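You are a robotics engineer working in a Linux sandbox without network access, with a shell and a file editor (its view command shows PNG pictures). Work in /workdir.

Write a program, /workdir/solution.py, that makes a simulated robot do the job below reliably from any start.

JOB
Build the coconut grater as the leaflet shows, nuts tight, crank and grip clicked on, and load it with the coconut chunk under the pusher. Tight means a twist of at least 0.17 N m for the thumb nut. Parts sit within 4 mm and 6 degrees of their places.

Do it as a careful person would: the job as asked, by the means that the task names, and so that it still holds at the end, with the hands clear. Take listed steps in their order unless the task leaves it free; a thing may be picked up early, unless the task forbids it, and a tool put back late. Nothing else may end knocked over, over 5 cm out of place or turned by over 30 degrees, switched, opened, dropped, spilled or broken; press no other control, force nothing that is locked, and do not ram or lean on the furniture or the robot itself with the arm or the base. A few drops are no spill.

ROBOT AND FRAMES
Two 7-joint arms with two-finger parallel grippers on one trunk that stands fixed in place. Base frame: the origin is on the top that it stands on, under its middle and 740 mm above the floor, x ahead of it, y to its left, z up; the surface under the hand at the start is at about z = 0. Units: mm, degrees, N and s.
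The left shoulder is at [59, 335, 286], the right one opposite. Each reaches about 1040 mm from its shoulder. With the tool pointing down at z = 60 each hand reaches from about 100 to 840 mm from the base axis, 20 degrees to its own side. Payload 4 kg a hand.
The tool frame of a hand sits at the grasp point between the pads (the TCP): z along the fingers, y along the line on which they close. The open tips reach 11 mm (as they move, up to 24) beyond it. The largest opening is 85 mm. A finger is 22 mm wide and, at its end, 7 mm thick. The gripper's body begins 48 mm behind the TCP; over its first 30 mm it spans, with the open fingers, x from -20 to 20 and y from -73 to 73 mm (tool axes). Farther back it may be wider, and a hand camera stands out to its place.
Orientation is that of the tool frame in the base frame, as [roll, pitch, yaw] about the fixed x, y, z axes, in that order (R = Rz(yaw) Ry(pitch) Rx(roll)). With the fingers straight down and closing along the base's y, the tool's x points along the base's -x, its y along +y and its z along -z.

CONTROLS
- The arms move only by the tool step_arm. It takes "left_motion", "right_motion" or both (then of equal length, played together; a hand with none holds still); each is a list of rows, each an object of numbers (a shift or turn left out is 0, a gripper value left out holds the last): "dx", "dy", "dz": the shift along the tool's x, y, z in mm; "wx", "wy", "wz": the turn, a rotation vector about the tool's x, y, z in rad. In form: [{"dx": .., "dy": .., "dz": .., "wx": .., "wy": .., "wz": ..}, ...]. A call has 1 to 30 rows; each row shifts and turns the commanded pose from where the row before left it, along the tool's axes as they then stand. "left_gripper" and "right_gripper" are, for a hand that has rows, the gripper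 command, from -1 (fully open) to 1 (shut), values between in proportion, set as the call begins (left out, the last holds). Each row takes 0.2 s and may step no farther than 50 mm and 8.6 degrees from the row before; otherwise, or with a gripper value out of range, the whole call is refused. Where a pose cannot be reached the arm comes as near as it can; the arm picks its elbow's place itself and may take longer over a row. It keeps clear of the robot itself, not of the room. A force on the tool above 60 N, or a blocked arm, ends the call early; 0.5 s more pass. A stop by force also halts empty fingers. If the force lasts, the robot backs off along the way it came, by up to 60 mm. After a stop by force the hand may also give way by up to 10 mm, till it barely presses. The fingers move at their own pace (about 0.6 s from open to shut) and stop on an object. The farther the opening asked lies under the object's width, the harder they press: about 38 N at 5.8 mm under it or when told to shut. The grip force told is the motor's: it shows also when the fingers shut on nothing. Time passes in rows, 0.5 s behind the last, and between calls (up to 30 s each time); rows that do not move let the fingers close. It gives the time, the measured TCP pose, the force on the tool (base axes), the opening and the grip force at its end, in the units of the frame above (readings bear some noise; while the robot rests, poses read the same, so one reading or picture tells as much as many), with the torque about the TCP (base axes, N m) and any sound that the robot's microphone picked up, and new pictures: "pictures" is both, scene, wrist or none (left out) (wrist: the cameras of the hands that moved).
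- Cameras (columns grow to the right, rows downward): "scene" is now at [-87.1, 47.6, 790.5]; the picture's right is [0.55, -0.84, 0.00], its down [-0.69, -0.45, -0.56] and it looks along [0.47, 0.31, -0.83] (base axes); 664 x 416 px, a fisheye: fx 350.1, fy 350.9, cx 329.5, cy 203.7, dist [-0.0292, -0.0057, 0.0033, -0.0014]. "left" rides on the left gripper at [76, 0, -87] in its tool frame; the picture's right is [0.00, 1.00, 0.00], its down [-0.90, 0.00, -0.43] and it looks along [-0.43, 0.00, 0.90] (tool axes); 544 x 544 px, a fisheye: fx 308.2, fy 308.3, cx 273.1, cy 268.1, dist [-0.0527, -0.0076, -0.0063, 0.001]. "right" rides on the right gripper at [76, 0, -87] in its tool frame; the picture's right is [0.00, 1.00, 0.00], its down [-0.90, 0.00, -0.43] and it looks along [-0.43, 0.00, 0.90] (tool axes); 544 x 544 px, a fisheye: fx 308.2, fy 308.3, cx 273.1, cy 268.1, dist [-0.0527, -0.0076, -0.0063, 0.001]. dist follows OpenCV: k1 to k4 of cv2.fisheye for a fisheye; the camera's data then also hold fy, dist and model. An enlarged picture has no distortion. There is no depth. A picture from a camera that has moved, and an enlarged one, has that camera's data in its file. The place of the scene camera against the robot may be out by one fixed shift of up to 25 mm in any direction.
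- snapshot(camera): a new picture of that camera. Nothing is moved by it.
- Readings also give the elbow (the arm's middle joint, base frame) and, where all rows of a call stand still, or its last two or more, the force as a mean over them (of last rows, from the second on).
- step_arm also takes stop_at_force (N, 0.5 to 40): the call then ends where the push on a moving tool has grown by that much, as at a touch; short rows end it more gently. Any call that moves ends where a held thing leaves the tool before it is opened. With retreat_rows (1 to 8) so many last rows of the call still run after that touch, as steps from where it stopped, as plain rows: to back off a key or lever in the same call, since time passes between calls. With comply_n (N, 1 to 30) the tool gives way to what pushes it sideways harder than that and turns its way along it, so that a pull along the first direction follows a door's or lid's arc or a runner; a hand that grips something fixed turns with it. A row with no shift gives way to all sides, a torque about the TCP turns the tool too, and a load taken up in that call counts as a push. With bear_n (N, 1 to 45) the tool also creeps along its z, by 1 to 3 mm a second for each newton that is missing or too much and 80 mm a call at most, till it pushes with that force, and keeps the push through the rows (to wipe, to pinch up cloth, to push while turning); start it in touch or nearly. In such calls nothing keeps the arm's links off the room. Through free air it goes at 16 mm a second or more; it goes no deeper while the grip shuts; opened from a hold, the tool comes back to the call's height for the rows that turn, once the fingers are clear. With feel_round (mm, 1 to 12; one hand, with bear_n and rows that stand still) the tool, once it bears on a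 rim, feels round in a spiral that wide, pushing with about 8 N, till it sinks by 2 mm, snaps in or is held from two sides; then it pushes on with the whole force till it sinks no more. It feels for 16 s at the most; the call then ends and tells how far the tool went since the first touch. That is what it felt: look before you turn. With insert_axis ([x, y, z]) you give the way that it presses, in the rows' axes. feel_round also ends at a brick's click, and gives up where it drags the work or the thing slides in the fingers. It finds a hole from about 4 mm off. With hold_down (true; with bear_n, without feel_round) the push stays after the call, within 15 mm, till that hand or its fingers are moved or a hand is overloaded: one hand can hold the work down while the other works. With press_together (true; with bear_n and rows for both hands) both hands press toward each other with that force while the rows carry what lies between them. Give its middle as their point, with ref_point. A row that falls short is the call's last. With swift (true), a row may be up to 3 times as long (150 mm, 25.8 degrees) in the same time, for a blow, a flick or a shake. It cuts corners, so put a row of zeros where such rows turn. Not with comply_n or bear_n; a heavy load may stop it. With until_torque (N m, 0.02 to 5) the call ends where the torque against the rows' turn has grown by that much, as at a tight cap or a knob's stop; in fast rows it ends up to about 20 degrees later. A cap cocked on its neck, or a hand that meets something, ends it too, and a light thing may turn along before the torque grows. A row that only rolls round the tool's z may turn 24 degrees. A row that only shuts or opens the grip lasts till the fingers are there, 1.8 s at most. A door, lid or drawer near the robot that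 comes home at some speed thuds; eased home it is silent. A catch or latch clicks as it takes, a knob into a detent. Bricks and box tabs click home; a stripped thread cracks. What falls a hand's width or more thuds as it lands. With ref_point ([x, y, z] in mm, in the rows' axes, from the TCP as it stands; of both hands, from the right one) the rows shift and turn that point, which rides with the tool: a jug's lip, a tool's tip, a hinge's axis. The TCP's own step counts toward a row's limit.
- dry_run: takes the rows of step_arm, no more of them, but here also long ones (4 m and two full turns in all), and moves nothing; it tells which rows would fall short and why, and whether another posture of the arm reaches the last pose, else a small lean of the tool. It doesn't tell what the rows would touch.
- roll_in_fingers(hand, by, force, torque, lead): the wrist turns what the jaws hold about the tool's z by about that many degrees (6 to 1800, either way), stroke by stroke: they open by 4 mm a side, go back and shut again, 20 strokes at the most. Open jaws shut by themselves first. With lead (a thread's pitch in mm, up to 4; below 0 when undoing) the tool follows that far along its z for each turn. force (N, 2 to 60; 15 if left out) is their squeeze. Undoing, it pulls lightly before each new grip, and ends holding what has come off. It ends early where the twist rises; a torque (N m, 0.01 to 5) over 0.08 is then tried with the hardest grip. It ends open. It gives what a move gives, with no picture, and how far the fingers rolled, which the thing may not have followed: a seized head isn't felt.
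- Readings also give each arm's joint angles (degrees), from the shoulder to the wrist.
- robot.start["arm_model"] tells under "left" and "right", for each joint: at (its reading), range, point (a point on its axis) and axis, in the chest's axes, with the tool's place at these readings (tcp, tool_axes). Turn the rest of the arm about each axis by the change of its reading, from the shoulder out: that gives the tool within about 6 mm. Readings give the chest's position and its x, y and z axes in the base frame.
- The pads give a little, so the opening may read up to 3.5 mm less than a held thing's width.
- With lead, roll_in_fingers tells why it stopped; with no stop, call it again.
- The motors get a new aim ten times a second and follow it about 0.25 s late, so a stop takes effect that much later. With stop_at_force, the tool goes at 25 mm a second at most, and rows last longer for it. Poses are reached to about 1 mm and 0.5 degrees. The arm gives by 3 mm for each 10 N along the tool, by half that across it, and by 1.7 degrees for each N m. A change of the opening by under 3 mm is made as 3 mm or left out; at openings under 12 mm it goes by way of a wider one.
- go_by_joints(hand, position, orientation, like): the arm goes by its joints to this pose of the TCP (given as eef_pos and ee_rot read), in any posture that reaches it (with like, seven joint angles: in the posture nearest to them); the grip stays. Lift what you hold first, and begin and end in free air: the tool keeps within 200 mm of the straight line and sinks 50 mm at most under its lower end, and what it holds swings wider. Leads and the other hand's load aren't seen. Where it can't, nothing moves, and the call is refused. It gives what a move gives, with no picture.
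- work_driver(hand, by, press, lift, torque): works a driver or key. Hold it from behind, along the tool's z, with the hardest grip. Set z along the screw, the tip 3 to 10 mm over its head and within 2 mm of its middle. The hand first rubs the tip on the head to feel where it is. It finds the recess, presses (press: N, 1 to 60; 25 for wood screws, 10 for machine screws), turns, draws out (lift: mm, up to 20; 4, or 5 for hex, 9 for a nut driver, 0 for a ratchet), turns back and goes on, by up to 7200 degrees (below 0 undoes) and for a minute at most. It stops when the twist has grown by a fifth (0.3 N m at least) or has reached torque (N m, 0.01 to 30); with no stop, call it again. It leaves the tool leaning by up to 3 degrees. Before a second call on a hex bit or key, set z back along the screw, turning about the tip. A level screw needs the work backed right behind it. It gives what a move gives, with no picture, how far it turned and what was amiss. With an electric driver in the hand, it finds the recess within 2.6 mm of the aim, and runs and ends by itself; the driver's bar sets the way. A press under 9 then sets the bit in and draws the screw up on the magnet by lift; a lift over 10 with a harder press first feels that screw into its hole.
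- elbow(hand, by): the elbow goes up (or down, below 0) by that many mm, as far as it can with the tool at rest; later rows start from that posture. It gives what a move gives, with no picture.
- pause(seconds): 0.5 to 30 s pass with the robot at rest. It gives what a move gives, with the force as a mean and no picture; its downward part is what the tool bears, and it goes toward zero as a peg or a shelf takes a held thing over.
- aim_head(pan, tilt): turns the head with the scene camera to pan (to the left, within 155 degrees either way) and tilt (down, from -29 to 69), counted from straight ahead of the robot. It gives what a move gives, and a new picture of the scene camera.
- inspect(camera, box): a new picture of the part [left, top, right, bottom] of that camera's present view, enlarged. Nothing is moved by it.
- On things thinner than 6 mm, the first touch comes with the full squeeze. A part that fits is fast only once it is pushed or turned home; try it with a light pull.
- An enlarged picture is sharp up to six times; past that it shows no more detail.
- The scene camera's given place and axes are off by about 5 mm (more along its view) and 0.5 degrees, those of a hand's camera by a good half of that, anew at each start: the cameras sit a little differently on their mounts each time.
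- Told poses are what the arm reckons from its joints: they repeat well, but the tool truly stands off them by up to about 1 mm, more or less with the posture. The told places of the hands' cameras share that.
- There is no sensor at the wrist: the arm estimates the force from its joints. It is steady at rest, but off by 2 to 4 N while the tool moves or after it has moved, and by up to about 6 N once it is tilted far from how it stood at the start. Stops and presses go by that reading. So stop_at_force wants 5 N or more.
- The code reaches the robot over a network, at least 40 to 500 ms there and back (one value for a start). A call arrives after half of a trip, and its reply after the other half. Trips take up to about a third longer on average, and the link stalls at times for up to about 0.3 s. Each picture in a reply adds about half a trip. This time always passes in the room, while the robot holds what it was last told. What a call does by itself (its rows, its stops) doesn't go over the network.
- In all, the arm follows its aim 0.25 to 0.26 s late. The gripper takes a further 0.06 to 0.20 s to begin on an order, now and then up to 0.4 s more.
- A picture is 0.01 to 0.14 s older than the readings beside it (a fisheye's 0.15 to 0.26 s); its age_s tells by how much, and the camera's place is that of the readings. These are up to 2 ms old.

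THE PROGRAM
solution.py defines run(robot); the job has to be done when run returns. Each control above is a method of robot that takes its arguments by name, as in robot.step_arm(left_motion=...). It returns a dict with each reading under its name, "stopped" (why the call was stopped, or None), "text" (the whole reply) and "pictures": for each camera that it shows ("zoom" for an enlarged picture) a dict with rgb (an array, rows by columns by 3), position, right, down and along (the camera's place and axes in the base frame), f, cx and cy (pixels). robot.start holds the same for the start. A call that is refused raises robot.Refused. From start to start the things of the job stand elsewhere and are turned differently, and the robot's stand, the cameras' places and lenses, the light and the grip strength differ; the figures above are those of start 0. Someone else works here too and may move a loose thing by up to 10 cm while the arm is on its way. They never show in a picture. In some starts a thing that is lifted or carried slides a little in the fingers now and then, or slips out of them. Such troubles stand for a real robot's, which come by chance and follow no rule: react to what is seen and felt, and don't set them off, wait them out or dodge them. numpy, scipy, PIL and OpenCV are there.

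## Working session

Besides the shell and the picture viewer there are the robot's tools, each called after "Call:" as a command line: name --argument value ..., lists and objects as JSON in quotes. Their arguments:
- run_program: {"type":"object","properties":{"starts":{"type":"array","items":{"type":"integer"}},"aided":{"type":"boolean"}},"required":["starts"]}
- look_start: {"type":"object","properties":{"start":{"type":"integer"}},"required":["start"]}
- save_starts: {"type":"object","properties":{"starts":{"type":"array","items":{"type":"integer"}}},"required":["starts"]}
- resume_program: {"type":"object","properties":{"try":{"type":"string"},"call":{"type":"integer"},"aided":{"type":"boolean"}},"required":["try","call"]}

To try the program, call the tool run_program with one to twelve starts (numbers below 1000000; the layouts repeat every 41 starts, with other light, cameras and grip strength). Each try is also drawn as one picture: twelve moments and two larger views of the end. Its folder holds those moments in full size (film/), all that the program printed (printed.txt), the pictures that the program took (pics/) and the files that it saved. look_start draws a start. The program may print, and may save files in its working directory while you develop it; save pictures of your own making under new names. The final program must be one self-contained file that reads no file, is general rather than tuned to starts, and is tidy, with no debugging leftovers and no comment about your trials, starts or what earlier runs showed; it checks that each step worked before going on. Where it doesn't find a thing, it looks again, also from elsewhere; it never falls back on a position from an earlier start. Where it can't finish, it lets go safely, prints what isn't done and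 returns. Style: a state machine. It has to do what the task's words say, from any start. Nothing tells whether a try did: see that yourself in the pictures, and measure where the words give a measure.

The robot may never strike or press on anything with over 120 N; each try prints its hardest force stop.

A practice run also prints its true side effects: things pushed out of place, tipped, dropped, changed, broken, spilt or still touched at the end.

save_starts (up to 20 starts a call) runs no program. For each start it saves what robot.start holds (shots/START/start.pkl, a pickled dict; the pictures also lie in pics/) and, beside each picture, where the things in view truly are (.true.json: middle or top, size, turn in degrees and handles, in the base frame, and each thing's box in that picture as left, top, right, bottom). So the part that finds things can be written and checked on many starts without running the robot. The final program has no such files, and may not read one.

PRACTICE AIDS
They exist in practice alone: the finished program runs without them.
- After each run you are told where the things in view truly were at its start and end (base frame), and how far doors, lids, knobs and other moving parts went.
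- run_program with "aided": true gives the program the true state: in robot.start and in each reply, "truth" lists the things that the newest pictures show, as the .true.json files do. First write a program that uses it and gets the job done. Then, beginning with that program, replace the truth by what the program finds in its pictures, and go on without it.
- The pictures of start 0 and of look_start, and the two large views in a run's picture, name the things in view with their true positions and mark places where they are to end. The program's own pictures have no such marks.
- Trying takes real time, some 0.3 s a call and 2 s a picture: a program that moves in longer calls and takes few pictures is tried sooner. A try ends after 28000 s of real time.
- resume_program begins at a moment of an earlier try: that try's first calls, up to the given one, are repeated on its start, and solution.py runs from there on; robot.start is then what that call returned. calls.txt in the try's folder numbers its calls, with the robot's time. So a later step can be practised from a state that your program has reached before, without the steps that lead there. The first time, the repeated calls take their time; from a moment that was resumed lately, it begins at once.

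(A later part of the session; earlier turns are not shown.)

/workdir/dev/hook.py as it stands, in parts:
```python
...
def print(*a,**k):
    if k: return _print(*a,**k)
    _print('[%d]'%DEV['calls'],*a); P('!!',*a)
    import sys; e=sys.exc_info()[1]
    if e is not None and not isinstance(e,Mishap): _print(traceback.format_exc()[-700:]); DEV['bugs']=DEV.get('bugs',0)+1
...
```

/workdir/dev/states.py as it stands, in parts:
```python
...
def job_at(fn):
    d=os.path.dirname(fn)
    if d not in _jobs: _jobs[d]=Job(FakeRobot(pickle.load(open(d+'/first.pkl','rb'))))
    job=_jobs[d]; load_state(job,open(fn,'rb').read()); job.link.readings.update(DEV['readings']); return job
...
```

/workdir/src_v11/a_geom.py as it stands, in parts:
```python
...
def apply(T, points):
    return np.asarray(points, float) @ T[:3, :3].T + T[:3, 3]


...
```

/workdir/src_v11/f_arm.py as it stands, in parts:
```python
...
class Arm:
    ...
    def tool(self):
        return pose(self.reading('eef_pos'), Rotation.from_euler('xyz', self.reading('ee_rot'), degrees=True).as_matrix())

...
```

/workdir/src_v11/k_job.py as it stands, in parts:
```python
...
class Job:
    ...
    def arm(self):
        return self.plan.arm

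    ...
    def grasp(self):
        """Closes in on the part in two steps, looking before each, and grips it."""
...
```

```bash
cd /workdir && dev/lg.sh 49 25 225 400 200 | grep -v "locate pin\|locate base" | cut -c1-150 | head -70; cat src/i_choice.py | sed -n 1,175p
```

```text
[227 467s] SET_DOWN lock pin left 31.6 [0.01, -0.09, -1.0]
[230 472s] step left 8 {'t_force': 7} [459.2, 8.4, 26.3] F [-0.6, -1.5, 2.0] w 18.0 29.1 ['stop8 force
[235 478s] CHOOSE 
[235 478s] APPROACH lock pin 
[236 481s] GRASP lock pin left 21.2 [-0.0, 0.0, -1.0]
[241 487s] step left 10 {'t_force': 10} [459.6, 6.5, 25.9] F [-0.1, -0.3, 0.8] w 32.0 0.1 
[242 488s] step left 3 {'gripper': 1.0} [459.7, 6.5, 26.2] F [0.3, -0.4, 1.1] w 18.0 28.8 
[242 488s] LIFT lock pin 
[244 493s] CARRY lock pin 
[246 496s] SET_DOWN lock pin left 31.2 [-0.01, -0.07, -1.0]
[249 501s] step left 8 {'t_force': 7} [460.1, 7.9, 27.3] F [-0.6, -1.2, 2.3] w 18.0 28.9 ['stop8 force
[254 507s] CHOOSE 
[254 507s] APPROACH lock pin 
[255 510s] GRASP lock pin left 21.2 [-0.0, 0.0, -1.0]
[260 516s] step left 10 {'t_force': 10} [459.6, 5.5, 25.3] F [0.7, -2.1, 0.1] w 32.0 0.1 
[261 517s] step left 3 {'gripper': 1.0} [459.9, 5.6, 26.3] F [0.3, -2.1, 1.1] w 18.0 28.7 
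[261 517s] LIFT lock pin 
[263 522s] CARRY lock pin 
[265 524s] SET_DOWN lock pin left 31.2 [-0.01, -0.06, -1.0]
[268 529s] step left 8 {'t_force': 7} [460.5, 7.9, 26.9] F [-1.2, -1.0, 6.7] w 18.0 28.8 
[273 535s] CHOOSE 
[273 535s] APPROACH lock pin 
[274 538s] GRASP lock pin left 21.2 [-0.0, -0.01, -1.0]
[279 544s] step left 10 {'t_force': 10} [460.2, 6.5, 25.7] F [-1.0, -1.3, 3.1] w 32.0 0.2 
[280 546s] step left 3 {'gripper': 1.0} [460.1, 6.5, 25.9] F [-1.4, -1.3, 3.3] w 18.0 28.8 
[280 546s] LIFT lock pin 
[282 550s] CARRY lock pin 
[285 556s] ALIGN lock pin left 16.1 [0.05, -0.01, -1.0]
[288 556s] INSERT lock pin 
[289 558s] lag [-0. 0.4 -0.6] 0.9 0.4 deg
[291 560s] lag [-0. 0.2 0.4] -51.5 0.2 deg
[291 560s] step left 23 {'t_force': 8} [543.9, 334.5, 50.4] F [1.2, 0.2, 1.0] w 18.0 28.8 ['stop7 force
[291 560s] !! insert: the lock pin stopped 48 mm short of its seat
[291 560s] RECOVER lock pin 
[292 561s] step left 2 {'t_force': 25} [553.4, 333.9, 48.9] F [-1.0, -0.6, 0.5] w 18.0 29.0 
[293 565s] step left 14 {'t_force': 25} [568.1, 333.7, 115.2] F [-1.7, -1.9, -0.1] w 18.0 28.5 
[293 565s] CARRY lock pin 
[296 570s] SET_DOWN lock pin left 35.6 [-0.0, -0.1, -1.0]
[299 575s] step left 8 {'t_force': 7} [459.9, 9.0, 27.0] F [-1.2, -1.0, 6.8] w 18.0 29.0 
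[304 581s] CHOOSE 
[304 581s] APPROACH lock pin 
[305 584s] GRASP lock pin left 25.2 [0.0, -0.0, -1.0]
[310 590s] step left 10 {'t_force': 10} [459.8, 7.2, 24.9] F [-1.7, -0.7, 1.9] w 32.0 0.0 
[311 591s] step left 3 {'gripper': 1.0} [459.8, 7.2, 25.8] F [-1.1, 0.4, 1.6] w 18.0 28.8 
[311 591s] LIFT lock pin 
[313 596s] CARRY lock pin 
[316 601s] ALIGN lock pin left 16.7 [0.05, -0.0, -1.0]
[319 601s] INSERT lock pin 
[320 604s] lag [ 0. -1. -0.4] 0.8 0.3 deg
[322 606s] lag [ 0. -1.1 1.2] -51.9 0.5 deg
[322 606s] step left 23 {'t_force': 8} [544.3, 334.3, 51.1] F [1.7, -1.9, -0.2] w 18.0 28.6 ['stop7 force
[322 606s] !! insert: the lock pin stopped 48 mm short of its seat
[322 606s] RECOVER lock pin 
[323 607s] step left 2 {'t_force': 25} [553.1, 334.8, 48.0] F [-1.7, -1.2, -0.8] w 18.0 28.2 
[324 610s] step left 14 {'t_force': 25} [568.9, 336.2, 114.4] F [-2.8, -1.5, -2.6] w 18.0 28.2 
[324 610s] CARRY lock pin 
[327 616s] SET_DOWN lock pin left 39.3 [-0.01, -0.09, -1.0]
[330 620s] step left 8 {'t_force': 7} [460.3, 8.6, 26.9] F [-3.3, -1.4, 4.9] w 18.0 28.6 
[335 626s] CHOOSE 
[335 626s] APPROACH lock pin 
[336 629s] GRASP lock pin left 28.9 [0.0, 0.0, -1.0]
[341 635s] step left 10 {'t_force': 10} [460.1, 7.0, 25.6] F [-1.8, -1.9, 1.8] w 32.0 0.1 
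[342 637s] step left 3 {'gripper': 1.0} [460.0, 7.0, 25.6] F [-1.5, -2.1, 1.6] w 18.0 28.9 
[342 637s] LIFT lock pin 
[344 641s] CARRY lock pin 
[347 646s] ALIGN lock pin left 16.0 [0.06, -0.01, -1.0]
[350 646s] INSERT lock pin 
[351 649s] lag [ 0. -0.5 -0.5] 0.3 0.5 deg
[353 651s] lag [ 0. -0.2 0.5] -52.2 0.9 deg
[353 651s] step left 23 {'t_force': 8} [544.9, 335.0, 50.1] F [0.7, -1.5, -0.1] w 18.0 28.3 ['stop7 force
# ----------------------------------------------------------------------------
# Choosing which hand takes a part how, and whether it is set down on the way.
# ----------------------------------------------------------------------------

LOOK = shift(0, 0, -105)
HOVER = shift(-20, 0, -65)
LEAD_IN = 9.0
STROKE = 30.0
PAD_CORNERS = Shape(pads(24)).corners
CHUTE_GRASPS = grasps((0, 0, 62), -Z, Y, 41.5, 14, (-30, -45, -15), spare=20, best_tilt=-30)
CRANK_PIN_GRASPS = grasps((0, 0, 16.5), -Y, X, 7.5, 8.5, (15, 30, 45), spare=20, best_tilt=30, side_cost=1.5)

CRAMPED = 12.0
SET_DOWN_PRICE = 6.0
FAILURE_PRICE = 4.0
TUMBLE_PRICE = 60.0


@dataclass
class Plan:
    """A hand, its grasp, which of the part's like sides it is used on, and the postures at the path's ends.

    spot: the pose in which the part is to be set down. helper: the plan for the other hand to steady the grater.
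    """
    arm: Arm
    grasp: Grasp
    turned: np.ndarray
    first: np.ndarray
    last: np.ndarray
    price: float
    spot: np.ndarray = None
    helper: 'Plan' = None


@dataclass
class Ways:
    """Paths of the tool, each for one place of the part, one of its like sides and one of the grasps."""
    grasps: list
    paths: np.ndarray
    place: np.ndarray
    turned: np.ndarray
    grasp: np.ndarray
    prices: np.ndarray = None

    def priced(self, part, carrying, around, built, spare=(0, -6)):
        """Prices the paths by the room that they leave the hand, and its load between the keys carrying.

        spare: the least room that the hand and the load must keep from the things around.
        """
        self.prices = np.full(len(self.paths), np.inf)
        for k in np.unique(self.grasp):
            grasp, live = self.grasps[k], np.flatnonzero(self.grasp == k)
            hand, load = hand_spheres(grasp.opening), cover(part.kind.solids, inverse(grasp.tool))
            live = live[above_table(self.paths[live], np.concatenate([hand, hand_spheres(grasp.width)])) > 0.3]
            self.prices[live] = grasp.cost / 2
            for spheres, keys, solids, least, wanted in ((hand, slice(None), around, spare[0], 20),
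                                                         (hand, slice(None), built, 0, 5),
                                                         (load, carrying, around, spare[1], 10)):
                live = live[np.isfinite(self.prices[live])]
                if len(live):
                    room = room_for(self.paths[live, keys], spheres, solids)
                    self.prices[live] += 2 * crowding(room - least, wanted - least)
        return self


class Options:
    """The postures in which an arm can follow ways."""

    def __init__(self, arm, ways, solids, helper=None):
        found = postures(arm, ways.paths, ways.prices, solids, 5000)
        self.arm, self.ways, self.helper = arm, ways, helper
        self.path, self.first, self.last, self.price = found.path, found.first, found.last, found.price
        self.place, self.grasp = ways.place[self.path], ways.grasp[self.path]

    def cheapest(self, places=1):
        """The least price for each place and grasp."""
        table = np.full((places, len(self.ways.grasps)), np.inf)
        np.minimum.at(table, (self.place, self.grasp), self.price)
        return table

    def plans(self, onward=0.0, spots=None):
        """The best few plans from where the arm is, at most two for a path."""
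        totals = self.price + onward + effort(self.arm.joints[None], self.first)[0]
        chosen = []
        for k in np.argsort(totals)[:200]:
            if np.isfinite(totals[k]) and len(chosen) < 8 and (self.path[chosen] == self.path[k]).sum() < 2:
                chosen.append(k)
        return [Plan(self.arm, self.ways.grasps[self.grasp[k]], self.ways.turned[self.path[k]], self.first[k], self.last[k],
                     totals[k], None if spots is None else spots[self.place[k]], self.helper) for k in chosen]


def lifted(tool):
    return moved(tool, max(70, 210 - tool[2, 3]) * Z)


def drawn_out(part, tool):
    """Where the tool goes once it has the part: up, or back out of the seat if the part is stuck on its way in."""
    off = part.pose[:3, 3] - part.target[:3, 3] if part.host is not None and part.host.fitted else 1000 * Z
    if np.linalg.norm(np.cross(off, part.way if part.host is None else part.inward)) < 6 and np.linalg.norm(off) < part.travel:
        return moved(tool, -part.inward * (part.travel + LEAD_IN))
    return lifted(tool)


def table_ways(scene, part, grasps, places=None):
    """Paths that take the part from where it lies, or from other places; backward, they put it there."""
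    turns = np.array(part.kind.symmetries)
    tools = (part.pose[None] if places is None else places)[:, None, None] @ turns[:, None] @ np.array([g.tool for g in grasps])
    place, side, grasp = np.nonzero((tools[..., 2, 2] < -0.25) & (np.abs(tools[..., 2, 1]) < 0.45))
    paths = [(T @ LOOK, T, drawn_out(part, T) if places is None else lifted(T)) for T in tools[place, side, grasp]]
    ways = Ways(grasps, np.reshape(paths, (-1, 3, 4, 4)), place, turns[side], grasp)
    around, load = scene.around(part), cover(part.kind.solids, part.pose)
    overlap = min(around.clearance(load[None, :, :3], load[:, 3])[0], 0) if places is None else 0
    return ways.priced(part, slice(1, 3), around, scene.built(part), (0, overlap - 6))


def tumble_ways(scene, part, grasp, cell):
    """Paths that let the part go just over the table, so far tilted that it falls on another side; and its poses there."""
    tools = np.array([pose(cell) @ turn(Z, yaw) @ turn(level(way), tilt) @ turn(Y, 180)
                      for yaw in range(0, 360, 45) for way in range(0, 360, 45) for tilt in (40, 52, 64)])
    lowest = (part.corners(inverse(grasp.tool)) @ tools[:, 2, :3].T).min(0)
    tools[:, 2, 3] += np.maximum(3 - lowest, 4 - above_table(tools[:, None], hand_spheres(grasp.opening)))
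    spots, count = tools @ inverse(grasp.tool), len(tools)
    ways = Ways([grasp], np.array([(lifted(T), T, T @ LOOK) for T in tools]), np.arange(count),
                np.tile(np.eye(4), (count, 1, 1)), np.zeros(count, int))
    ways.priced(part, slice(0, 2), scene.around(part), scene.built(part))
    ways.prices += (tools[:, 2, 3] + lowest) / 3 + 25 * spots[:, 2, :3] @ part.pose[2, :3]
    return ways, spots


def fit_path(part, home):
    """The tool's poses for a fitting: hovering, about to enter, letting go, drawn back."""
    before = moved(home, -part.inward * (part.travel + LEAD_IN))
    if part.fastening == 'drops':
        mouth = apply(part.host.pose, part.host.kind.shape.high * Z)[2]
        home = moved(home, max(mouth + 3 - apply(home, PAD_CORNERS)[:, 2].min(), 0) * Z)
    hover = before @ HOVER
    return moved(hover, -part.inward * max((hover - before)[:3, 3] @ part.inward, 0)), before, home, home @ LOOK


def fit_ways(scene, part, grasps, beside):
    turns = np.array(part.turns or part.kind.symmetries)
    homes = part.target @ turns[:, None] @ np.array([g.tool for g in grasps])
    side, grasp = np.nonzero((homes[..., 2, 2] < 0.1) & [g.fitting for g in grasps])
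    paths = np.reshape([fit_path(part, home) for home in homes[side, grasp]], (-1, 4, 4, 4))
    ways = Ways(grasps, paths, np.zeros(len(paths), int), turns[side], grasp)
    ways.priced(part, slice(0, 3), scene.around(part) + beside, scene.built(part), (4, 4))
    if part.fastening == 'screws':
        ways.paths = np.concatenate([paths, paths[:, 2:3] @ turn(Z, STROKE), paths[:, 2:3] @ turn(Z, -STROKE)], 1)
    return ways


def steady_plans(scene, part, arm):
    """Ways to hold the grater by its chute, leaning away from the crank."""
    hood = scene.hood
    paths = np.array([(hood.ideal @ g.tool @ LOOK, hood.ideal @ g.tool) for g in CHUTE_GRASPS])
    count = len(paths)
    ways = Ways(CHUTE_GRASPS, paths, np.zeros(count, int), np.tile(np.eye(4), (count, 1, 1)), np.arange(count))
    ways.priced(hood, slice(0, 2), scene.around(part), Solids())
    return Options(arm, ways, scene.around(part) + scene.built(part)).plans()


def handle_arc(grip):
    """How far the crank's handle is from where it hangs, at steps on its way there."""
    crank = grip.host
    places = [(crank.pose @ turn(Z, -angle) @ grip.seat)[:3, 3] for angle in np.linspace(0, crank.swung, 7)]
    return np.array(places) - places[-1]


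def swing_ways(scene, beside):
    """Paths that take the crank by its handle and lead it round, the hand not turning, till it hangs."""
    grip, crank = scene.grip, scene.grip.host
    grasps = [g for g in grip.kind.grasps if g.fitting] if grip.fitted else CRANK_PIN_GRASPS
    turns = np.array(grip.kind.symmetries)
    tools = grip.ideal @ turns[:, None] @ np.array([g.tool for g in grasps])
    side, grasp = np.nonzero(tools[..., 2, 2] < 0.1)
```

```bash
cd /workdir && python3 dev/sheet.py 3 520 'runs/049_start25/L10[2-8]*.jpg'; grep -n "^22[0-3] " runs/049_start25/calls.txt | cut -c1-400; ls runs/049_start25/film; cat src/h_scene.py | sed -n 1,130p
```

```text
7
220:220 455.3 s step_arm
221:221 455.4 s inspect
222:222 457.4 s step_arm
223:223 458.4 s step_arm
00_0s.png
01_33s.png
02_77s.png
03_101s.png
04_133s.png
05_188s.png
06_260s.png
07_329s.png
08_406s.png
09_503s.png
10_621s.png
11_726s.png
# ----------------------------------------------------------------------------
# What is known about the table: the furniture, the parts and their places.
# ----------------------------------------------------------------------------

STAND = Solids().add(np.eye(4), [
    rod(52, 0, 25), rod(30, 0, 400), rod(30, 400, 800), box((-20, -30, 0), (70, 30, 110)),
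    *(rod(61, 0, 340, 60, y) for y in (330, -330))])


@dataclass(eq=False)
class Part:
    """A part, with its seat on its host and the way (in the host's frame) and length of its travel there.

    play: how far it may sit off its seat, along and about its own axes, and slack: how far at the most.
    turns: the turns about its seat in which it may be brought, if not just those in which it looks the same.
    peg: if it goes onto a peg of its host, the radius of a ball that holds this peg.
    """
    kind: Kind
    host: 'Part' = None
    seat: np.ndarray = None
    travel: float = 0.0
    way: np.ndarray = field(default_factory=lambda: -Z)
    fastening: str = 'rests'
    turns: list = None
    swings: bool = False
    peg: float = 0.0
    play: tuple = (1.2, 1.2, 1.0, 1.2, 1.2, 2.0)
    slack: float = 3.5

    pose: np.ndarray = None
    held: np.ndarray = None
    lost: bool = True
    doubtful: bool = False
    checked: bool = False
    fitted: bool = False
    moves: int = 0
    misses: int = 0
    failures: list = field(default_factory=list)
    rivals: list = field(default_factory=list)

    @property
    def known(self):
        return not self.lost and (self.host is None or not self.fitted or self.host.known)

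    @property
    def target(self):
        return self.host.pose @ self.seat

    @property
    def ideal(self):
        return self.pose if self.host is None else self.host.ideal @ self.seat

    @property
    def inward(self):
        return self.host.pose[:3, :3] @ self.way

    @property
    def peg_middle(self):
        """In the host's frame."""
        return self.seat[:3, 3] - self.way * self.travel / 2

    @property
    def swung(self):
        """By how many degrees the part stands turned about its seat."""
        return heading((inverse(self.ideal) @ self.pose)[:3, 0])

    @property
    def upset(self):
        """Whether the part lies otherwise than usual."""
        turns = np.array(self.kind.symmetries)
        return all(((rest @ turns)[:, 2, :3] @ self.pose[2, :3]).max() < 0.9 for rest in self.kind.rests[:self.kind.usual])

    @property
    def lineage(self):
        """The parts that carry this one, from the base up, and itself."""
        return [self] if self.host is None else self.host.lineage + [self]

    @property
    def middle(self):
        return apply(self.pose, self.kind.shape.middle)

    def corners(self, T=None):
        return apply(self.pose if T is None else T, self.kind.shape.corners)

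    def swing_range(self):
        """The poses to which the part may have swung since it was last seen."""
        if not self.swings:
            return [self.pose]
        angles = np.sign(self.swung or 1) * np.arange(max(abs(self.swung), 24), -36, -12)
        return [self.target @ turn(Z, angle) for angle in angles]

    def extent(self):
        return np.concatenate([self.corners(T) for T in self.swing_range()])


def leaflet():
    """The parts in the order of the leaflet's steps."""
    kinds = make_kinds()
    base = Part(kinds['base'], fitted=True, play=(2, 2, 0.5, 0, 0, 1))
    bowl = Part(kinds['bowl'], base, shift(-33, 0, 16), 5)
    post = Part(kinds['post'], base, shift(40, 0, 16), 30, play=(0.6, 0.6, 0.4, 0.6, 0.6, 1.2))
    pin = Part(kinds['pin'], base, shift(40, -23.5, 32) @ turn(X, 90), 49, Y, 'slides', play=(0.8, 0.8, 1.5, 1, 1, 6))
    cradle = Part(kinds['cradle'], post, shift(0, 0, 85), 16, peg=22, play=(1.2, 1.2, 0.6, 1.5, 1.5, 3.5))
    drum = Part(kinds['drum'], cradle, shift(-34, 0, 49.3) @ turn(Y, 90), 25, play=(0.6, 0.6, 1.5, 0.8, 0.8, 0))
    hood = Part(kinds['hood'], cradle, shift(0, 0, 49.5), 25, play=(0.8, 0.8, 0.6, 0.7, 0.7, 1))
    nuts = [Part(kinds['nut'], cradle, shift(0, y, 57.5), 12.5, fastening='screws', turns=about_z(2), peg=10)
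            for y in (-56, 56)]
    crank = Part(kinds['crank'], drum, shift(0, 0, 78.5), 14, fastening='clicks', swings=True, peg=22,
                 turns=[turn(Z, angle) for angle in range(-120, 121, 30)], play=(0.7, 0.7, 1, 1, 1, 1.5))
    grip = Part(kinds['grip'], crank, shift(69, 0, 9.2), 22.5, fastening='clicks', peg=22)
    chunk = Part(kinds['chunk'], hood, shift(0, 0, 24.5), 54, fastening='drops', play=(3.5, 3.5, 1.2, 5, 5, 6), slack=10)
    pusher = Part(kinds['pusher'], hood, shift(0, 0, 48.2), 30, fastening='drops', play=(1.2, 1.2, 1.5, 2, 2, 3), slack=5)
    return [base, bowl, post, pin, cradle, drum, hood, *nuts, crank, grip, chunk, pusher]


class Scene:
    def __init__(self):
        self.parts = leaflet()
        self.furniture = Solids()
        self.clutter = Solids().add(np.eye(4), [box((0, -900, 0), (700, 900, 170))])
        self.area = self.heights = None
        self.lookouts, self.decoys = [], []

    @property
    def base(self):
        return self.parts[0]

    @property
    def hood(self):
        return self.parts[-1].host
```

View /workdir/pics/a.jpg

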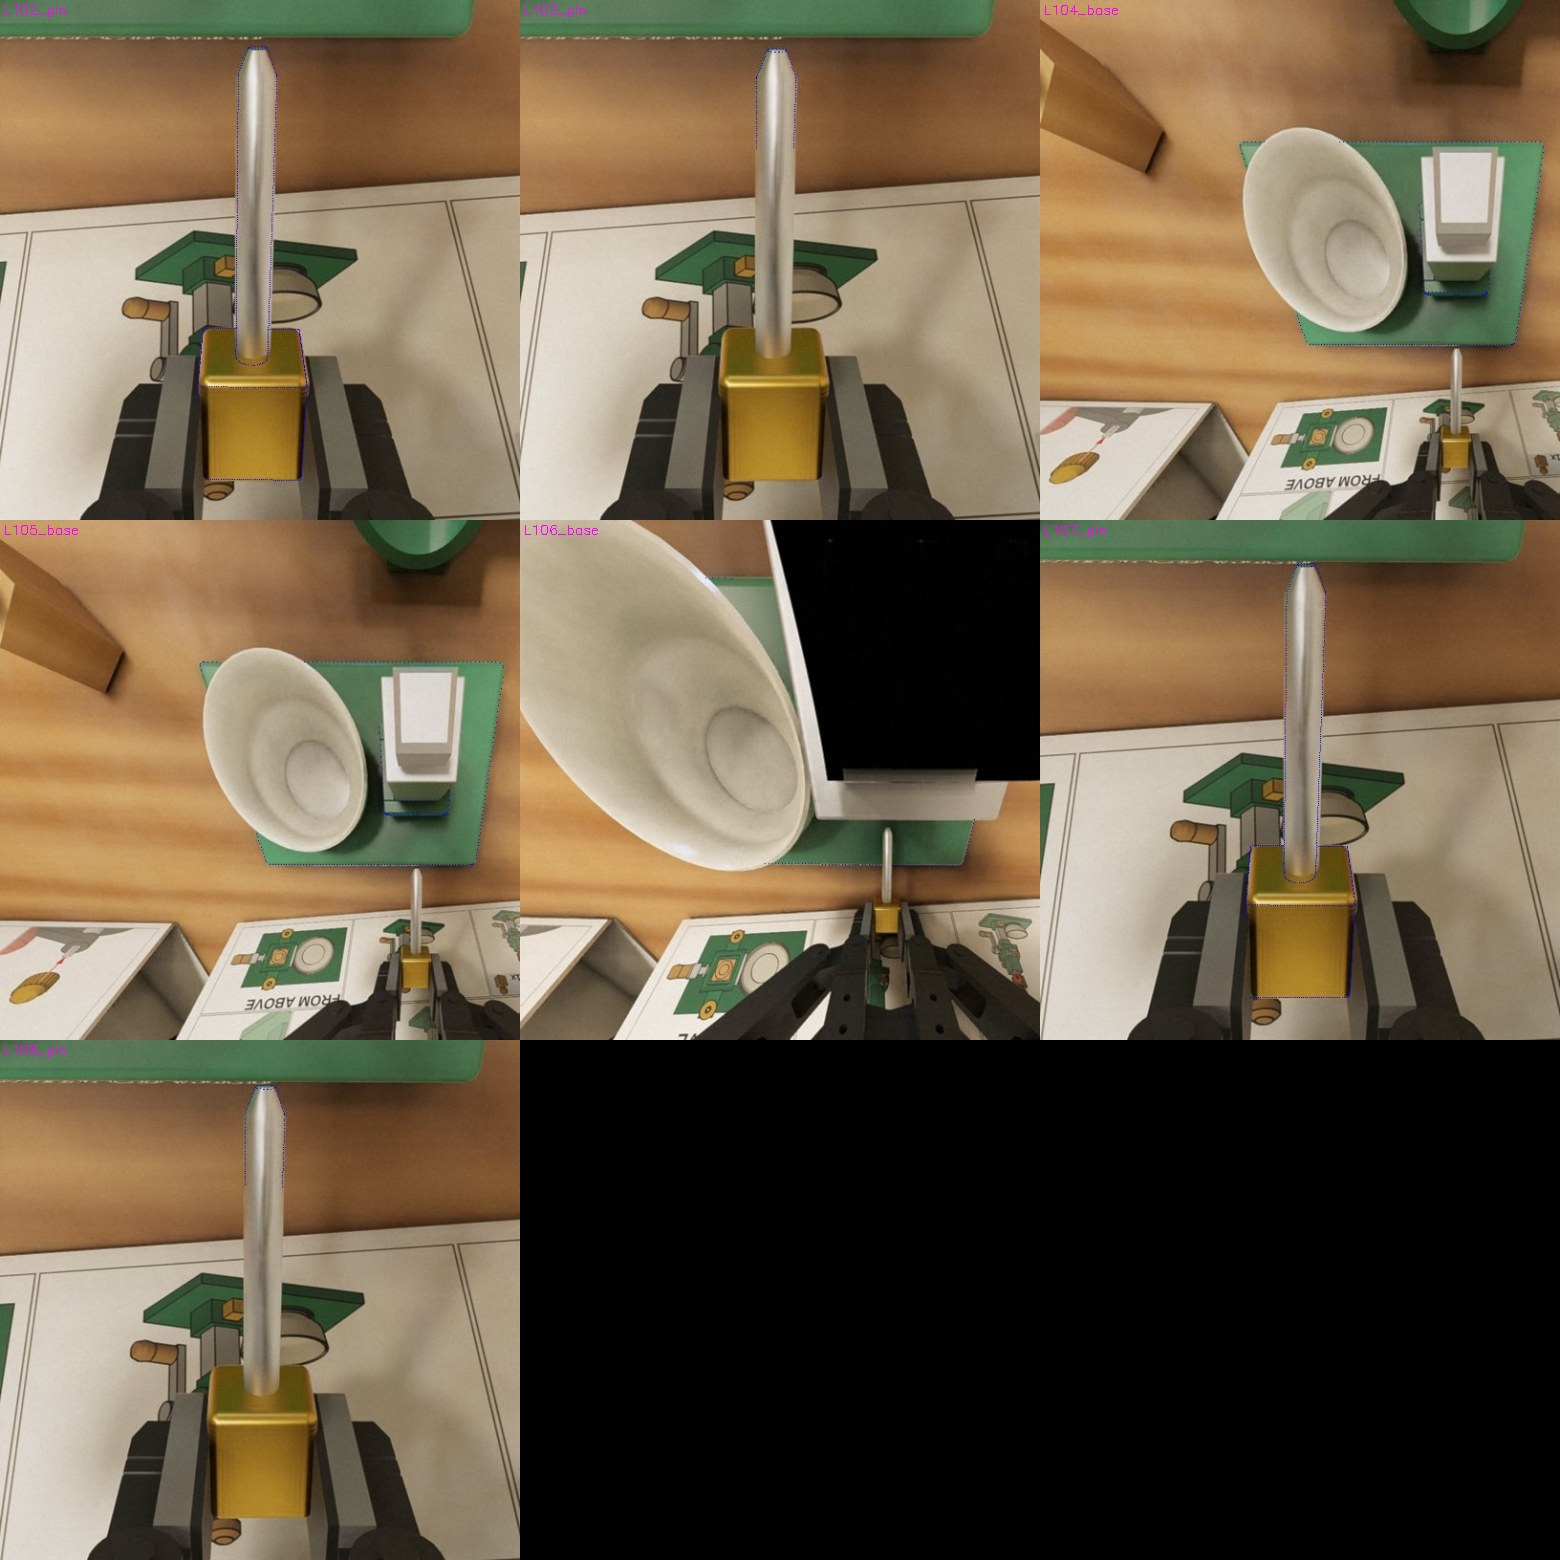

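```bash
cd /workdir && grep -n "def hand_spheres" -A22 src/e_room.py; grep -n "pin" src/c_parts.py | head -20; cat > /tmp/a.py <<'EOF'
exec(open('/workdir/dev/states.py').read())
np.set_printoptions(precision=1,suppress=True,linewidth=200)
for fn in sorted(glob.glob('runs/049_start25/state_*_RECOVER.pkl'))[1:]+['runs/049_start19/state_0158_RECOVER.pkl']:
    job=job_at(fn); r=job.link.readings; part=job.part; arm=job.arm
    t=[t for t in r['truth'] if 'pin' in t['name']]; b=[t for t in r['truth'] if 'base' in t['name'] or 'post' in t['name']]
    print(fn[-30:],[(x['centre'],x['yaw'],x['tilt'],x.get('size')) for x in t+b])
    print('   tool',arm.tool[:3,3],arm.tool[:3,2].round(3),'x',arm.tool[:3,0].round(2),'target mid',apply(part.target,part.kind.shape.middle),'cam',(arm.tool@arm.camera)[:3,3], 'held',Rotation.from_matrix((job.plan.grasp.tool@part.held)[:3,:3]).as_rotvec(degrees=True),(job.plan.grasp.tool@part.held)[:3,3])
EOF
python3 /tmp/a.py; grep -h "locate pin" runs/049_start25/log.txt | awk '{print}' | sed -n 30,70p | cut -c1-130 | grep -v "y-4[45]\|y1\.\|y0\.\|y2\."
```

```text
189:        'pin': Kind(
190:            'lock pin', [('steel', -51), ('brass', 0)], 0.75,
start25/state_0222_RECOVER.pkl [([517.0, 335.0, 31.0], 91.0, 5, [18.0, 71.0, 18.0]), ([461.0, 293.0, 23.0], 91.0, 0, [190.0, 120.0, 46.0]), ([461.0, 334.0, 67.0], 91.0, 0, [28.0, 28.0, 101.0])]
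   tool [544.9 335.3  49.3] [ 0.1 -0.  -1. ] x [-1.  -0.  -0.1] target mid [468.5 333.2  32. ] cam [462.  333.8 129.7] held [ 4.3 -0.4 -0.1] [-1.   1.2 -0.1]
start25/state_0291_RECOVER.pkl [([517.0, 334.0, 31.0], 91.0, 5, [18.0, 71.0, 18.0]), ([461.0, 293.0, 23.0], 91.0, 0, [190.0, 120.0, 46.0]), ([461.0, 334.0, 67.0], 91.0, 0, [28.0, 28.0, 101.0])]
   tool [543.9 334.5  50.4] [ 0.1 -0.  -1. ] x [-1.  -0.  -0.1] target mid [468.5 333.2  32.2] cam [461.3 333.7 131.1] held [ 4.3 -0.1  0.2] [-0.   0.2 -0.1]
start25/state_0322_RECOVER.pkl [([517.0, 334.0, 32.0], 91.0, 5, [18.0, 71.0, 18.0]), ([461.0, 293.0, 23.0], 91.0, 0, [190.0, 120.0, 46.0]), ([461.0, 334.0, 67.0], 91.0, 0, [28.0, 28.0, 101.0])]
   tool [544.3 334.3  51.1] [ 0.1 -0.  -1. ] x [-1.  -0.  -0.1] target mid [468.3 333.4  32.4] cam [461.2 333.5 131.3] held [ 4.3 -0.5  0.2] [-1.2  0.4 -0.2]
start25/state_0353_RECOVER.pkl [([517.0, 334.0, 31.0], 91.0, 5, [18.0, 71.0, 18.0]), ([461.0, 293.0, 23.0], 91.0, 0, [190.0, 120.0, 46.0]), ([461.0, 334.0, 67.0], 91.0, 0, [28.0, 28.0, 101.0])]
   tool [544.9 335.   50.1] [ 0.1 -0.  -1. ] x [-1.  -0.  -0.1] target mid [468.2 333.   32.3] cam [460.7 333.4 129.1] held [ 4.8 -0.6  0.5] [-1.2  0.8 -0.8]
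start25/state_0384_RECOVER.pkl [([517.0, 334.0, 32.0], 91.0, 5, [18.0, 71.0, 18.0]), ([461.0, 293.0, 23.0], 91.0, 0, [190.0, 120.0, 46.0]), ([461.0, 334.0, 67.0], 91.0, 0, [28.0, 28.0, 101.0])]
   tool [545.5 334.2  50.2] [ 0.1  0.  -1. ] x [-1.  -0.  -0.1] target mid [468.1 332.9  32.4] cam [462.4 332.4 130.4] held [ 4.5 -0.5  0.2] [-0.9  1.3 -1.2]
start19/state_0158_RECOVER.pkl [([296.0, 86.0, 32.0], 97.0, 3, [18.0, 71.0, 18.0]), ([245.0, 39.0, 23.0], 97.0, 0, [190.0, 120.0, 46.0]), ([241.0, 79.0, 67.0], -83.0, 0, [28.0, 28.0, 101.0])]
   tool [329.1  89.8  53.4] [-0.3 -0.  -1. ] x [ 1.   0.1 -0.2] target mid [246.7  80.3  31.7] cam [423.8 100.9 118. ] held [ 0.2 -0.2 -0.1] [-0.  -2.3 -2.3]
[225 462s]   locate pin 0.91 d[-0.3  0.4 -0.4] r[-0.2 -1.1 -0.2] err[-0.8 -1.2  1. ] y91.0 t4 #107
[225 462s]   locate pinPEG 0.98 d[-0.  -0.1  0.4] r[-0.1  1.6  0.1] err[-0.8 -1.3  1.8] y91.0 t4 #108
[283 550s]   locate pin 0.88 d[-0.5  0.4  0.2] r[ 1.2 -0.2 -0.6] err[-0.4  0.1  0.1] y-1.0 t0 #128
[283 550s]   locate pinPEG 1.00 d[0.  0.  0.5] r[ 2.  -0.   0.1] err[-0.4  0.1  1.1] y-1.0 t0 #129
[286 556s]   locate pin 0.86 d[-0.7 -0.1 -0.3] r[-0.1 -0.4  0.2] err[-0.1 -0.9  0.5] y91.0 t3 #130
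[286 556s]   locate pinPEG 0.98 d[-0.1 -0.1  0.4] r[-0.   1.8  0.1] err[-0.2 -0.9  1.4] y91.0 t3 #131
[294 565s]   locate pin 0.85 d[ 0.3 -0.8  0.1] r[-0.1 -1.1 -0.3] err[-0.6 -1.3  1.3] y90.0 t4 #135
[294 565s]   locate pinPEG 1.00 d[-0.1  0.1  0.5] r[-0.   2.2  0. ] err[-0.7 -1.1  2.5] y90.0 t4 #136
[317 601s]   locate pin 0.84 d[-0.3 -1.4 -0.1] r[ 0.1 -0.6 -0. ] err[-1.  -0.9  0.8] y91.0 t3 #144
[317 601s]   locate pinPEG 0.99 d[-0.1  0.   0.4] r[-0.   1.6 -0.1] err[-1.1 -0.8  1.6] y91.0 t3 #145
[325 610s]   locate pin 0.89 d[ 0.2  0.3 -0. ] r[-0.  -0.7 -0.1] err[-1.  -0.3  0.7] y91.0 t4 #149
[325 610s]   locate pinPEG 1.00 d[-0.1  0.1  0.3] r[-0.   1.2  0. ] err[-1.1 -0.3  1.3] y91.0 t4 #150
```

```bash
cd /workdir && grep -n "def hand_spheres" -B2 -A24 src/*.py | cut -d- -f3- | cut -c1-170; sed -n 185,205p src/c_parts.py; dev/lg.sh 49 19 150 172 150; grep -h "locate pin" runs/049_start*/log.txt | grep -A1 -B0 "locate pin .*t[2-9] " | grep PEG | cut -c1-120 | head -30
```

```text
src/c_parts.py:35:def hand_spheres(width):
    """Spheres (x, y, z, radius) in the tool frame that cover the hand, with a little room to spare."""
    tip, face = tip_reach(width), width / 2
    balls = []
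    for s in (1, -1):
        balls += [(x, s * (face + 3.5), tip - back, 3.6) for x in (-7.2, 0, 7.2) for back in (3.8, 12, 22, 33)]
        balls += [(0, s * (face + 7), tip - back, 7.5) for back in (13, 22, 32)]
        knuckle, elbow = np.array([face + 21, tip - 46]), np.array([58 + face * 0.1, -72 - face * 0.35])
        for x in (-6, 6):
            balls.append((x, s * (face + 7), tip - 44, 9))
            balls += [(x, s * y, z, 10.5) for y, z in np.linspace(knuckle, elbow, 4)]
        balls += [(0, s * 22, -68, 22), (0, s * 24, -90, 25), (64, s * 24, -158, 28)]
    balls += [(0, 0, -68, 22), (0, 0, -120, 42), (0, 0, -155, 46), (-38, 0, -105, 26),
              (88, 0, -104, 25), (55, 0, -116, 16), (64, 0, -158, 28)]
    return np.array(balls)


@dataclass
class Grasp:
    """The tool's pose in a part's frame. A grasp that is not for fitting only serves to set the part down."""
    tool: np.ndarray
    width: float
    opening: float
    cost: float
    fitting: bool = True
            [box((-14, -14, 0), (14, 14, 85)), box((-9, -9, 85), (9, 9, 101))], about_z(2),
            [g for closing in (X, Y) for g in grasps((0, 0, 74), -Z, closing, 28, 10, leans + (60, -60))
             + all_round((0, 0, 50), closing, 28, step=45)],
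            [-Z, X, Y], twin=(turn(Z, 90), [(a, b, 1.3) for a in both for b in both])),
        'pin': Kind(
            'lock pin', [('steel', -51), ('brass', 0)], 0.75,
            Shape([block((-8.85, -8.85, 0), (8.85, 8.85, 20)), lathe([(0, 0), (2.75, 0), (2.75, -47.6), (1.3, -51.3), (0, -51.3)], 20)]),
            [box((-9, -9, 0), (9, 9, 20)), rod(3, -51, 0)], about_z(4),
            grasps((0, 0, 13.5), -Y, X, 18, 7, (0, 15, 30, 45), best_tilt=20, side_cost=8)
            + all_round((0, 0, 10), X, 18, 5.5),
            [-Y, Z], tip=((0, 0, -47), 10)),
        'cradle': Kind(
            'drum cradle', [('green', 0)], 0.75,
            Shape([housing(49.5, -1), block((-16.6, -16.6, 0), (16.6, 16.6, 21)),
                   *(block((-12.1, min(29 * s, 66.1 * s), 42.3), (12.1, max(29 * s, 66.1 * s), 49.3), 0.8) for s in both),
                   *(lathe([(0, 49.3), (3, 49.3), (3, 68.8), (2, 69.8), (0, 69.8)], 16).placed(shift(0, s * 56)) for s in both)]),
            [box((-28, -32, 18), (28, 32, 49.5)), box((-17, -17, 0), (17, 17, 18)), box((-12, -66, 42), (12, 66, 49.5)),
             *(rod(3, 49, 70, 0, s * 56) for s in both)], about_z(1),
            grasps((0, 0, 49.5), -Z, X, 56, 34.5, spare=16) + grasps((0, 0, 49.5), -Z, X, 56, 36, (15, -15, 28, -28), spare=16)
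            + all_round((0, 0, 26), X, 56, 9, 45) + all_round((0, 0, 9), Y, 33, 6, 45)
            + [g for s in both for g in all_round((0, 42 * s, 46), X, 24, 5, 45, 1)]
[152 445s] ALIGN lock pin left 0.7 [-0.26, -0.03, -0.96]
[153 445s] locate pin 0.99 d[-0.7 0.2 -0.8] r[ 0.1 0.4 -0.5] err[-3.6 -0.2 -2.1] y97.0 t0 #71
[153 445s] locate pinPEG 1.00 d[-0. 0. 0.] r[-0. 0.1 0.1] err[-3.6 -0.2 -2. ] y97.0 t0 #72
[154 445s] locate base 0.82 d[-2.5 2.8 -0.3] r[-0. 0. -0.2] err[-0.9 0.5 -0.2] y97.0 t0 #73
[155 445s] locate base 0.79 d[-0.1 0. -0.1] r[ 0.1 0. -0.1] err[-0.9 0.5 -0.3] y97.0 t0 #74
[155 445s] INSERT lock pin 
[156 450s] lag [-0. 0.1 0.2] -0.1 0.2 deg
[157 450s] locate base 0.83 d[-0.6 0.1 -0. ] r[-0. 0. -0.3] err[-1.5 0.7 -0.3] y97.0 t0 #75
[158 453s] lag [ 0. -0.1 1.1] -50.7 0.1 deg
[158 453s] step left 23 {'t_force': 8} [329.1, 89.8, 53.4] F [0.1, 1.1, -1.4] w 17.9 32.4 ['stop8 force
[158 453s] !! insert: the lock pin stopped 47 mm short of its seat
[158 453s] RECOVER lock pin 
[159 454s] step left 3 {'t_force': 25} [340.1, 91.6, 51.5] F [-0.5, 0.3, -2.0] w 17.9 32.6 
[160 458s] step left 14 {'t_force': 25} [341.7, 91.3, 119.8] F [0.4, -1.5, -2.0] w 17.9 33.5 
[160 458s] CARRY lock pin 
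[161 458s] locate pin 0.94 d[ 0.4 0.3 -1.9] r[ 0.6 -2.5 -0.1] err[-2.8 0.3 -1.4] y97.0 t4 #76
[161 458s] locate pinPEG 1.00 d[ 0.1 -0. -0.2] r[ 0.1 -0.6 0.1] err[-2.8 0.3 -1.8] y97.0 t4 #77
[163 462s] ALIGN lock pin left 0.2 [-0.3, -0.04, -0.95]
[164 462s] locate pin 0.99 d[-0. -0.5 -0.4] r[-0.3 0.1 0.1] err[-3.2 -0.7 -1.4] y97.0 t0 #78
[164 462s] locate pinPEG 1.00 d[ 0. -0. 0.] r[-0. 0.1 0.1] err[-3.2 -0.8 -1.4] y97.0 t0 #79
[164 462s] CARRY lock pin 
[165 462s] locate pin 0.98 d[-0.2 0. -0.4] r[ 0. 0.1 -0.1] err[-3.4 -0.7 -1.8] y97.0 t0 #80
[165 462s] locate pinPEG 1.00 d[-0. -0. 0.] r[-0. 0. 0.] err[-3.4 -0.7 -1.8] y97.0 t0 #81
[166 470s] SET_DOWN lock pin left 6.8 [-0.21, 0.21, -0.95]
[167 470s] locate pin 0.81 d[-0.4 0.7 0.1] r[-0. -0.3 -0.2] err[-2.1 3.1 -2.5] y45.0 t1 #82
[167 470s] locate pinPEG 0.55 d[-0. -0. 0.] r[0. 0. 0.1] err[-2.2 3.1 -2.5] y45.0 t1 #83
[169 476s] step left 8 {'t_force': 7} [413.5, 314.9, 28.9] F [0.7, 0.0, -1.0] w 17.9 32.3 
[161 458s]   locate pinPEG 1.00 d[ 0.1 -0.  -0.2] r[ 0.1 -0.6  0.1] err[-2.8  0.3 -1.8] y97.0 t4 #77
[178 392s]   locate pinPEG 1.00 d[ 0.  -0.  -0.1] r[-0.2  0.2  0.1] err[0.4 0.6 0.6] y-45.0 t5 #89
[197 420s]   locate pinPEG 1.00 d[ 0. -0. -0.] r[-0.1  0.1  0.1] err[0.3 0.9 1.7] y-45.0 t6 #96
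[217 453s]   locate pinPEG 0.99 d[-0.  -0.1  0.4] r[-0.   1.7  0.1] err[-0.1 -1.2  1.2] y91.0 t3 #103
[225 462s]   locate pinPEG 0.98 d[-0.  -0.1  0.4] r[-0.1  1.6  0.1] err[-0.8 -1.3  1.8] y91.0 t4 #108
[228 467s]   locate pinPEG 1.00 d[ 0. -0.  0.] r[ 0.1 -0.   0.1] err[-0.7  0.2  1.3] y0.0 t5 #110
[247 496s]   locate pinPEG 1.00 d[-0.   0.   0.4] r[1.9 0.  0.1] err[0.  0.8 1.3] y0.0 t4 #117
[266 524s]   locate pinPEG 0.99 d[0.  0.  0.2] r[0.7 0.  0.1] err[-0.1  0.1  0.5] y0.0 t3 #124
[286 556s]   locate pinPEG 0.98 d[-0.1 -0.1  0.4] r[-0.   1.8  0.1] err[-0.2 -0.9  1.4] y91.0 t3 #131
[294 565s]   locate pinPEG 1.00 d[-0.1  0.1  0.5] r[-0.   2.2  0. ] err[-0.7 -1.1  2.5] y90.0 t4 #136
[297 570s]   locate pinPEG 0.96 d[ 0. -0. -0.] r[-0.2  0.   0.2] err[-0.7  0.1  1.4] y0.0 t6 #138
[317 601s]   locate pinPEG 0.99 d[-0.1  0.   0.4] r[-0.   1.6 -0.1] err[-1.1 -0.8  1.6] y91.0 t3 #145
[325 610s]   locate pinPEG 1.00 d[-0.1  0.1  0.3] r[-0.   1.2  0. ] err[-1.1 -0.3  1.3] y91.0 t4 #150
[328 616s]   locate pinPEG 0.98 d[-0.  -0.   0.3] r[1.3 0.  0.1] err[-0.6  1.1  2.2] y0.0 t5 #152
[348 646s]   locate pinPEG 1.00 d[-0.1 -0.2  0.5] r[-0.   1.8  0.2] err[-0.8 -1.1  1.2] y91.0 t3 #159
[356 656s]   locate pinPEG 0.99 d[-0.   0.   0.3] r[-0.   1.2  0.1] err[-0.9 -0.8  1.9] y91.0 t4 #164
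[359 661s]   locate pinPEG 1.00 d[ 0.  -0.   0.1] r[0.4 0.  0.1] err[0.4 0.3 0.5] y0.0 t4 #166
[379 692s]   locate pinPEG 1.00 d[-0.1  0.1  0.5] r[-0.   1.8 -0.1] err[-0.3 -1.2  1.7] y91.0 t3 #173
[387 702s]   locate pinPEG 0.97 d[-0.  -0.   0.4] r[-0.   1.4  0.1] err[-0.5 -1.3  1.7] y91.0 t4 #178
[390 706s]   locate pinPEG 1.00 d[ 0.  -0.   0.3] r[1.1 0.  0.1] err[-0.4  0.7  1.1] y0.0 t5 #180
[188 466s]   locate pinPEG 0.70 d[ 0.2 -0.3 -0.8] r[-2.4  1.5 -0.2] err[ 1.4  2.4 -0.9] y-32.0 t3 #79
```

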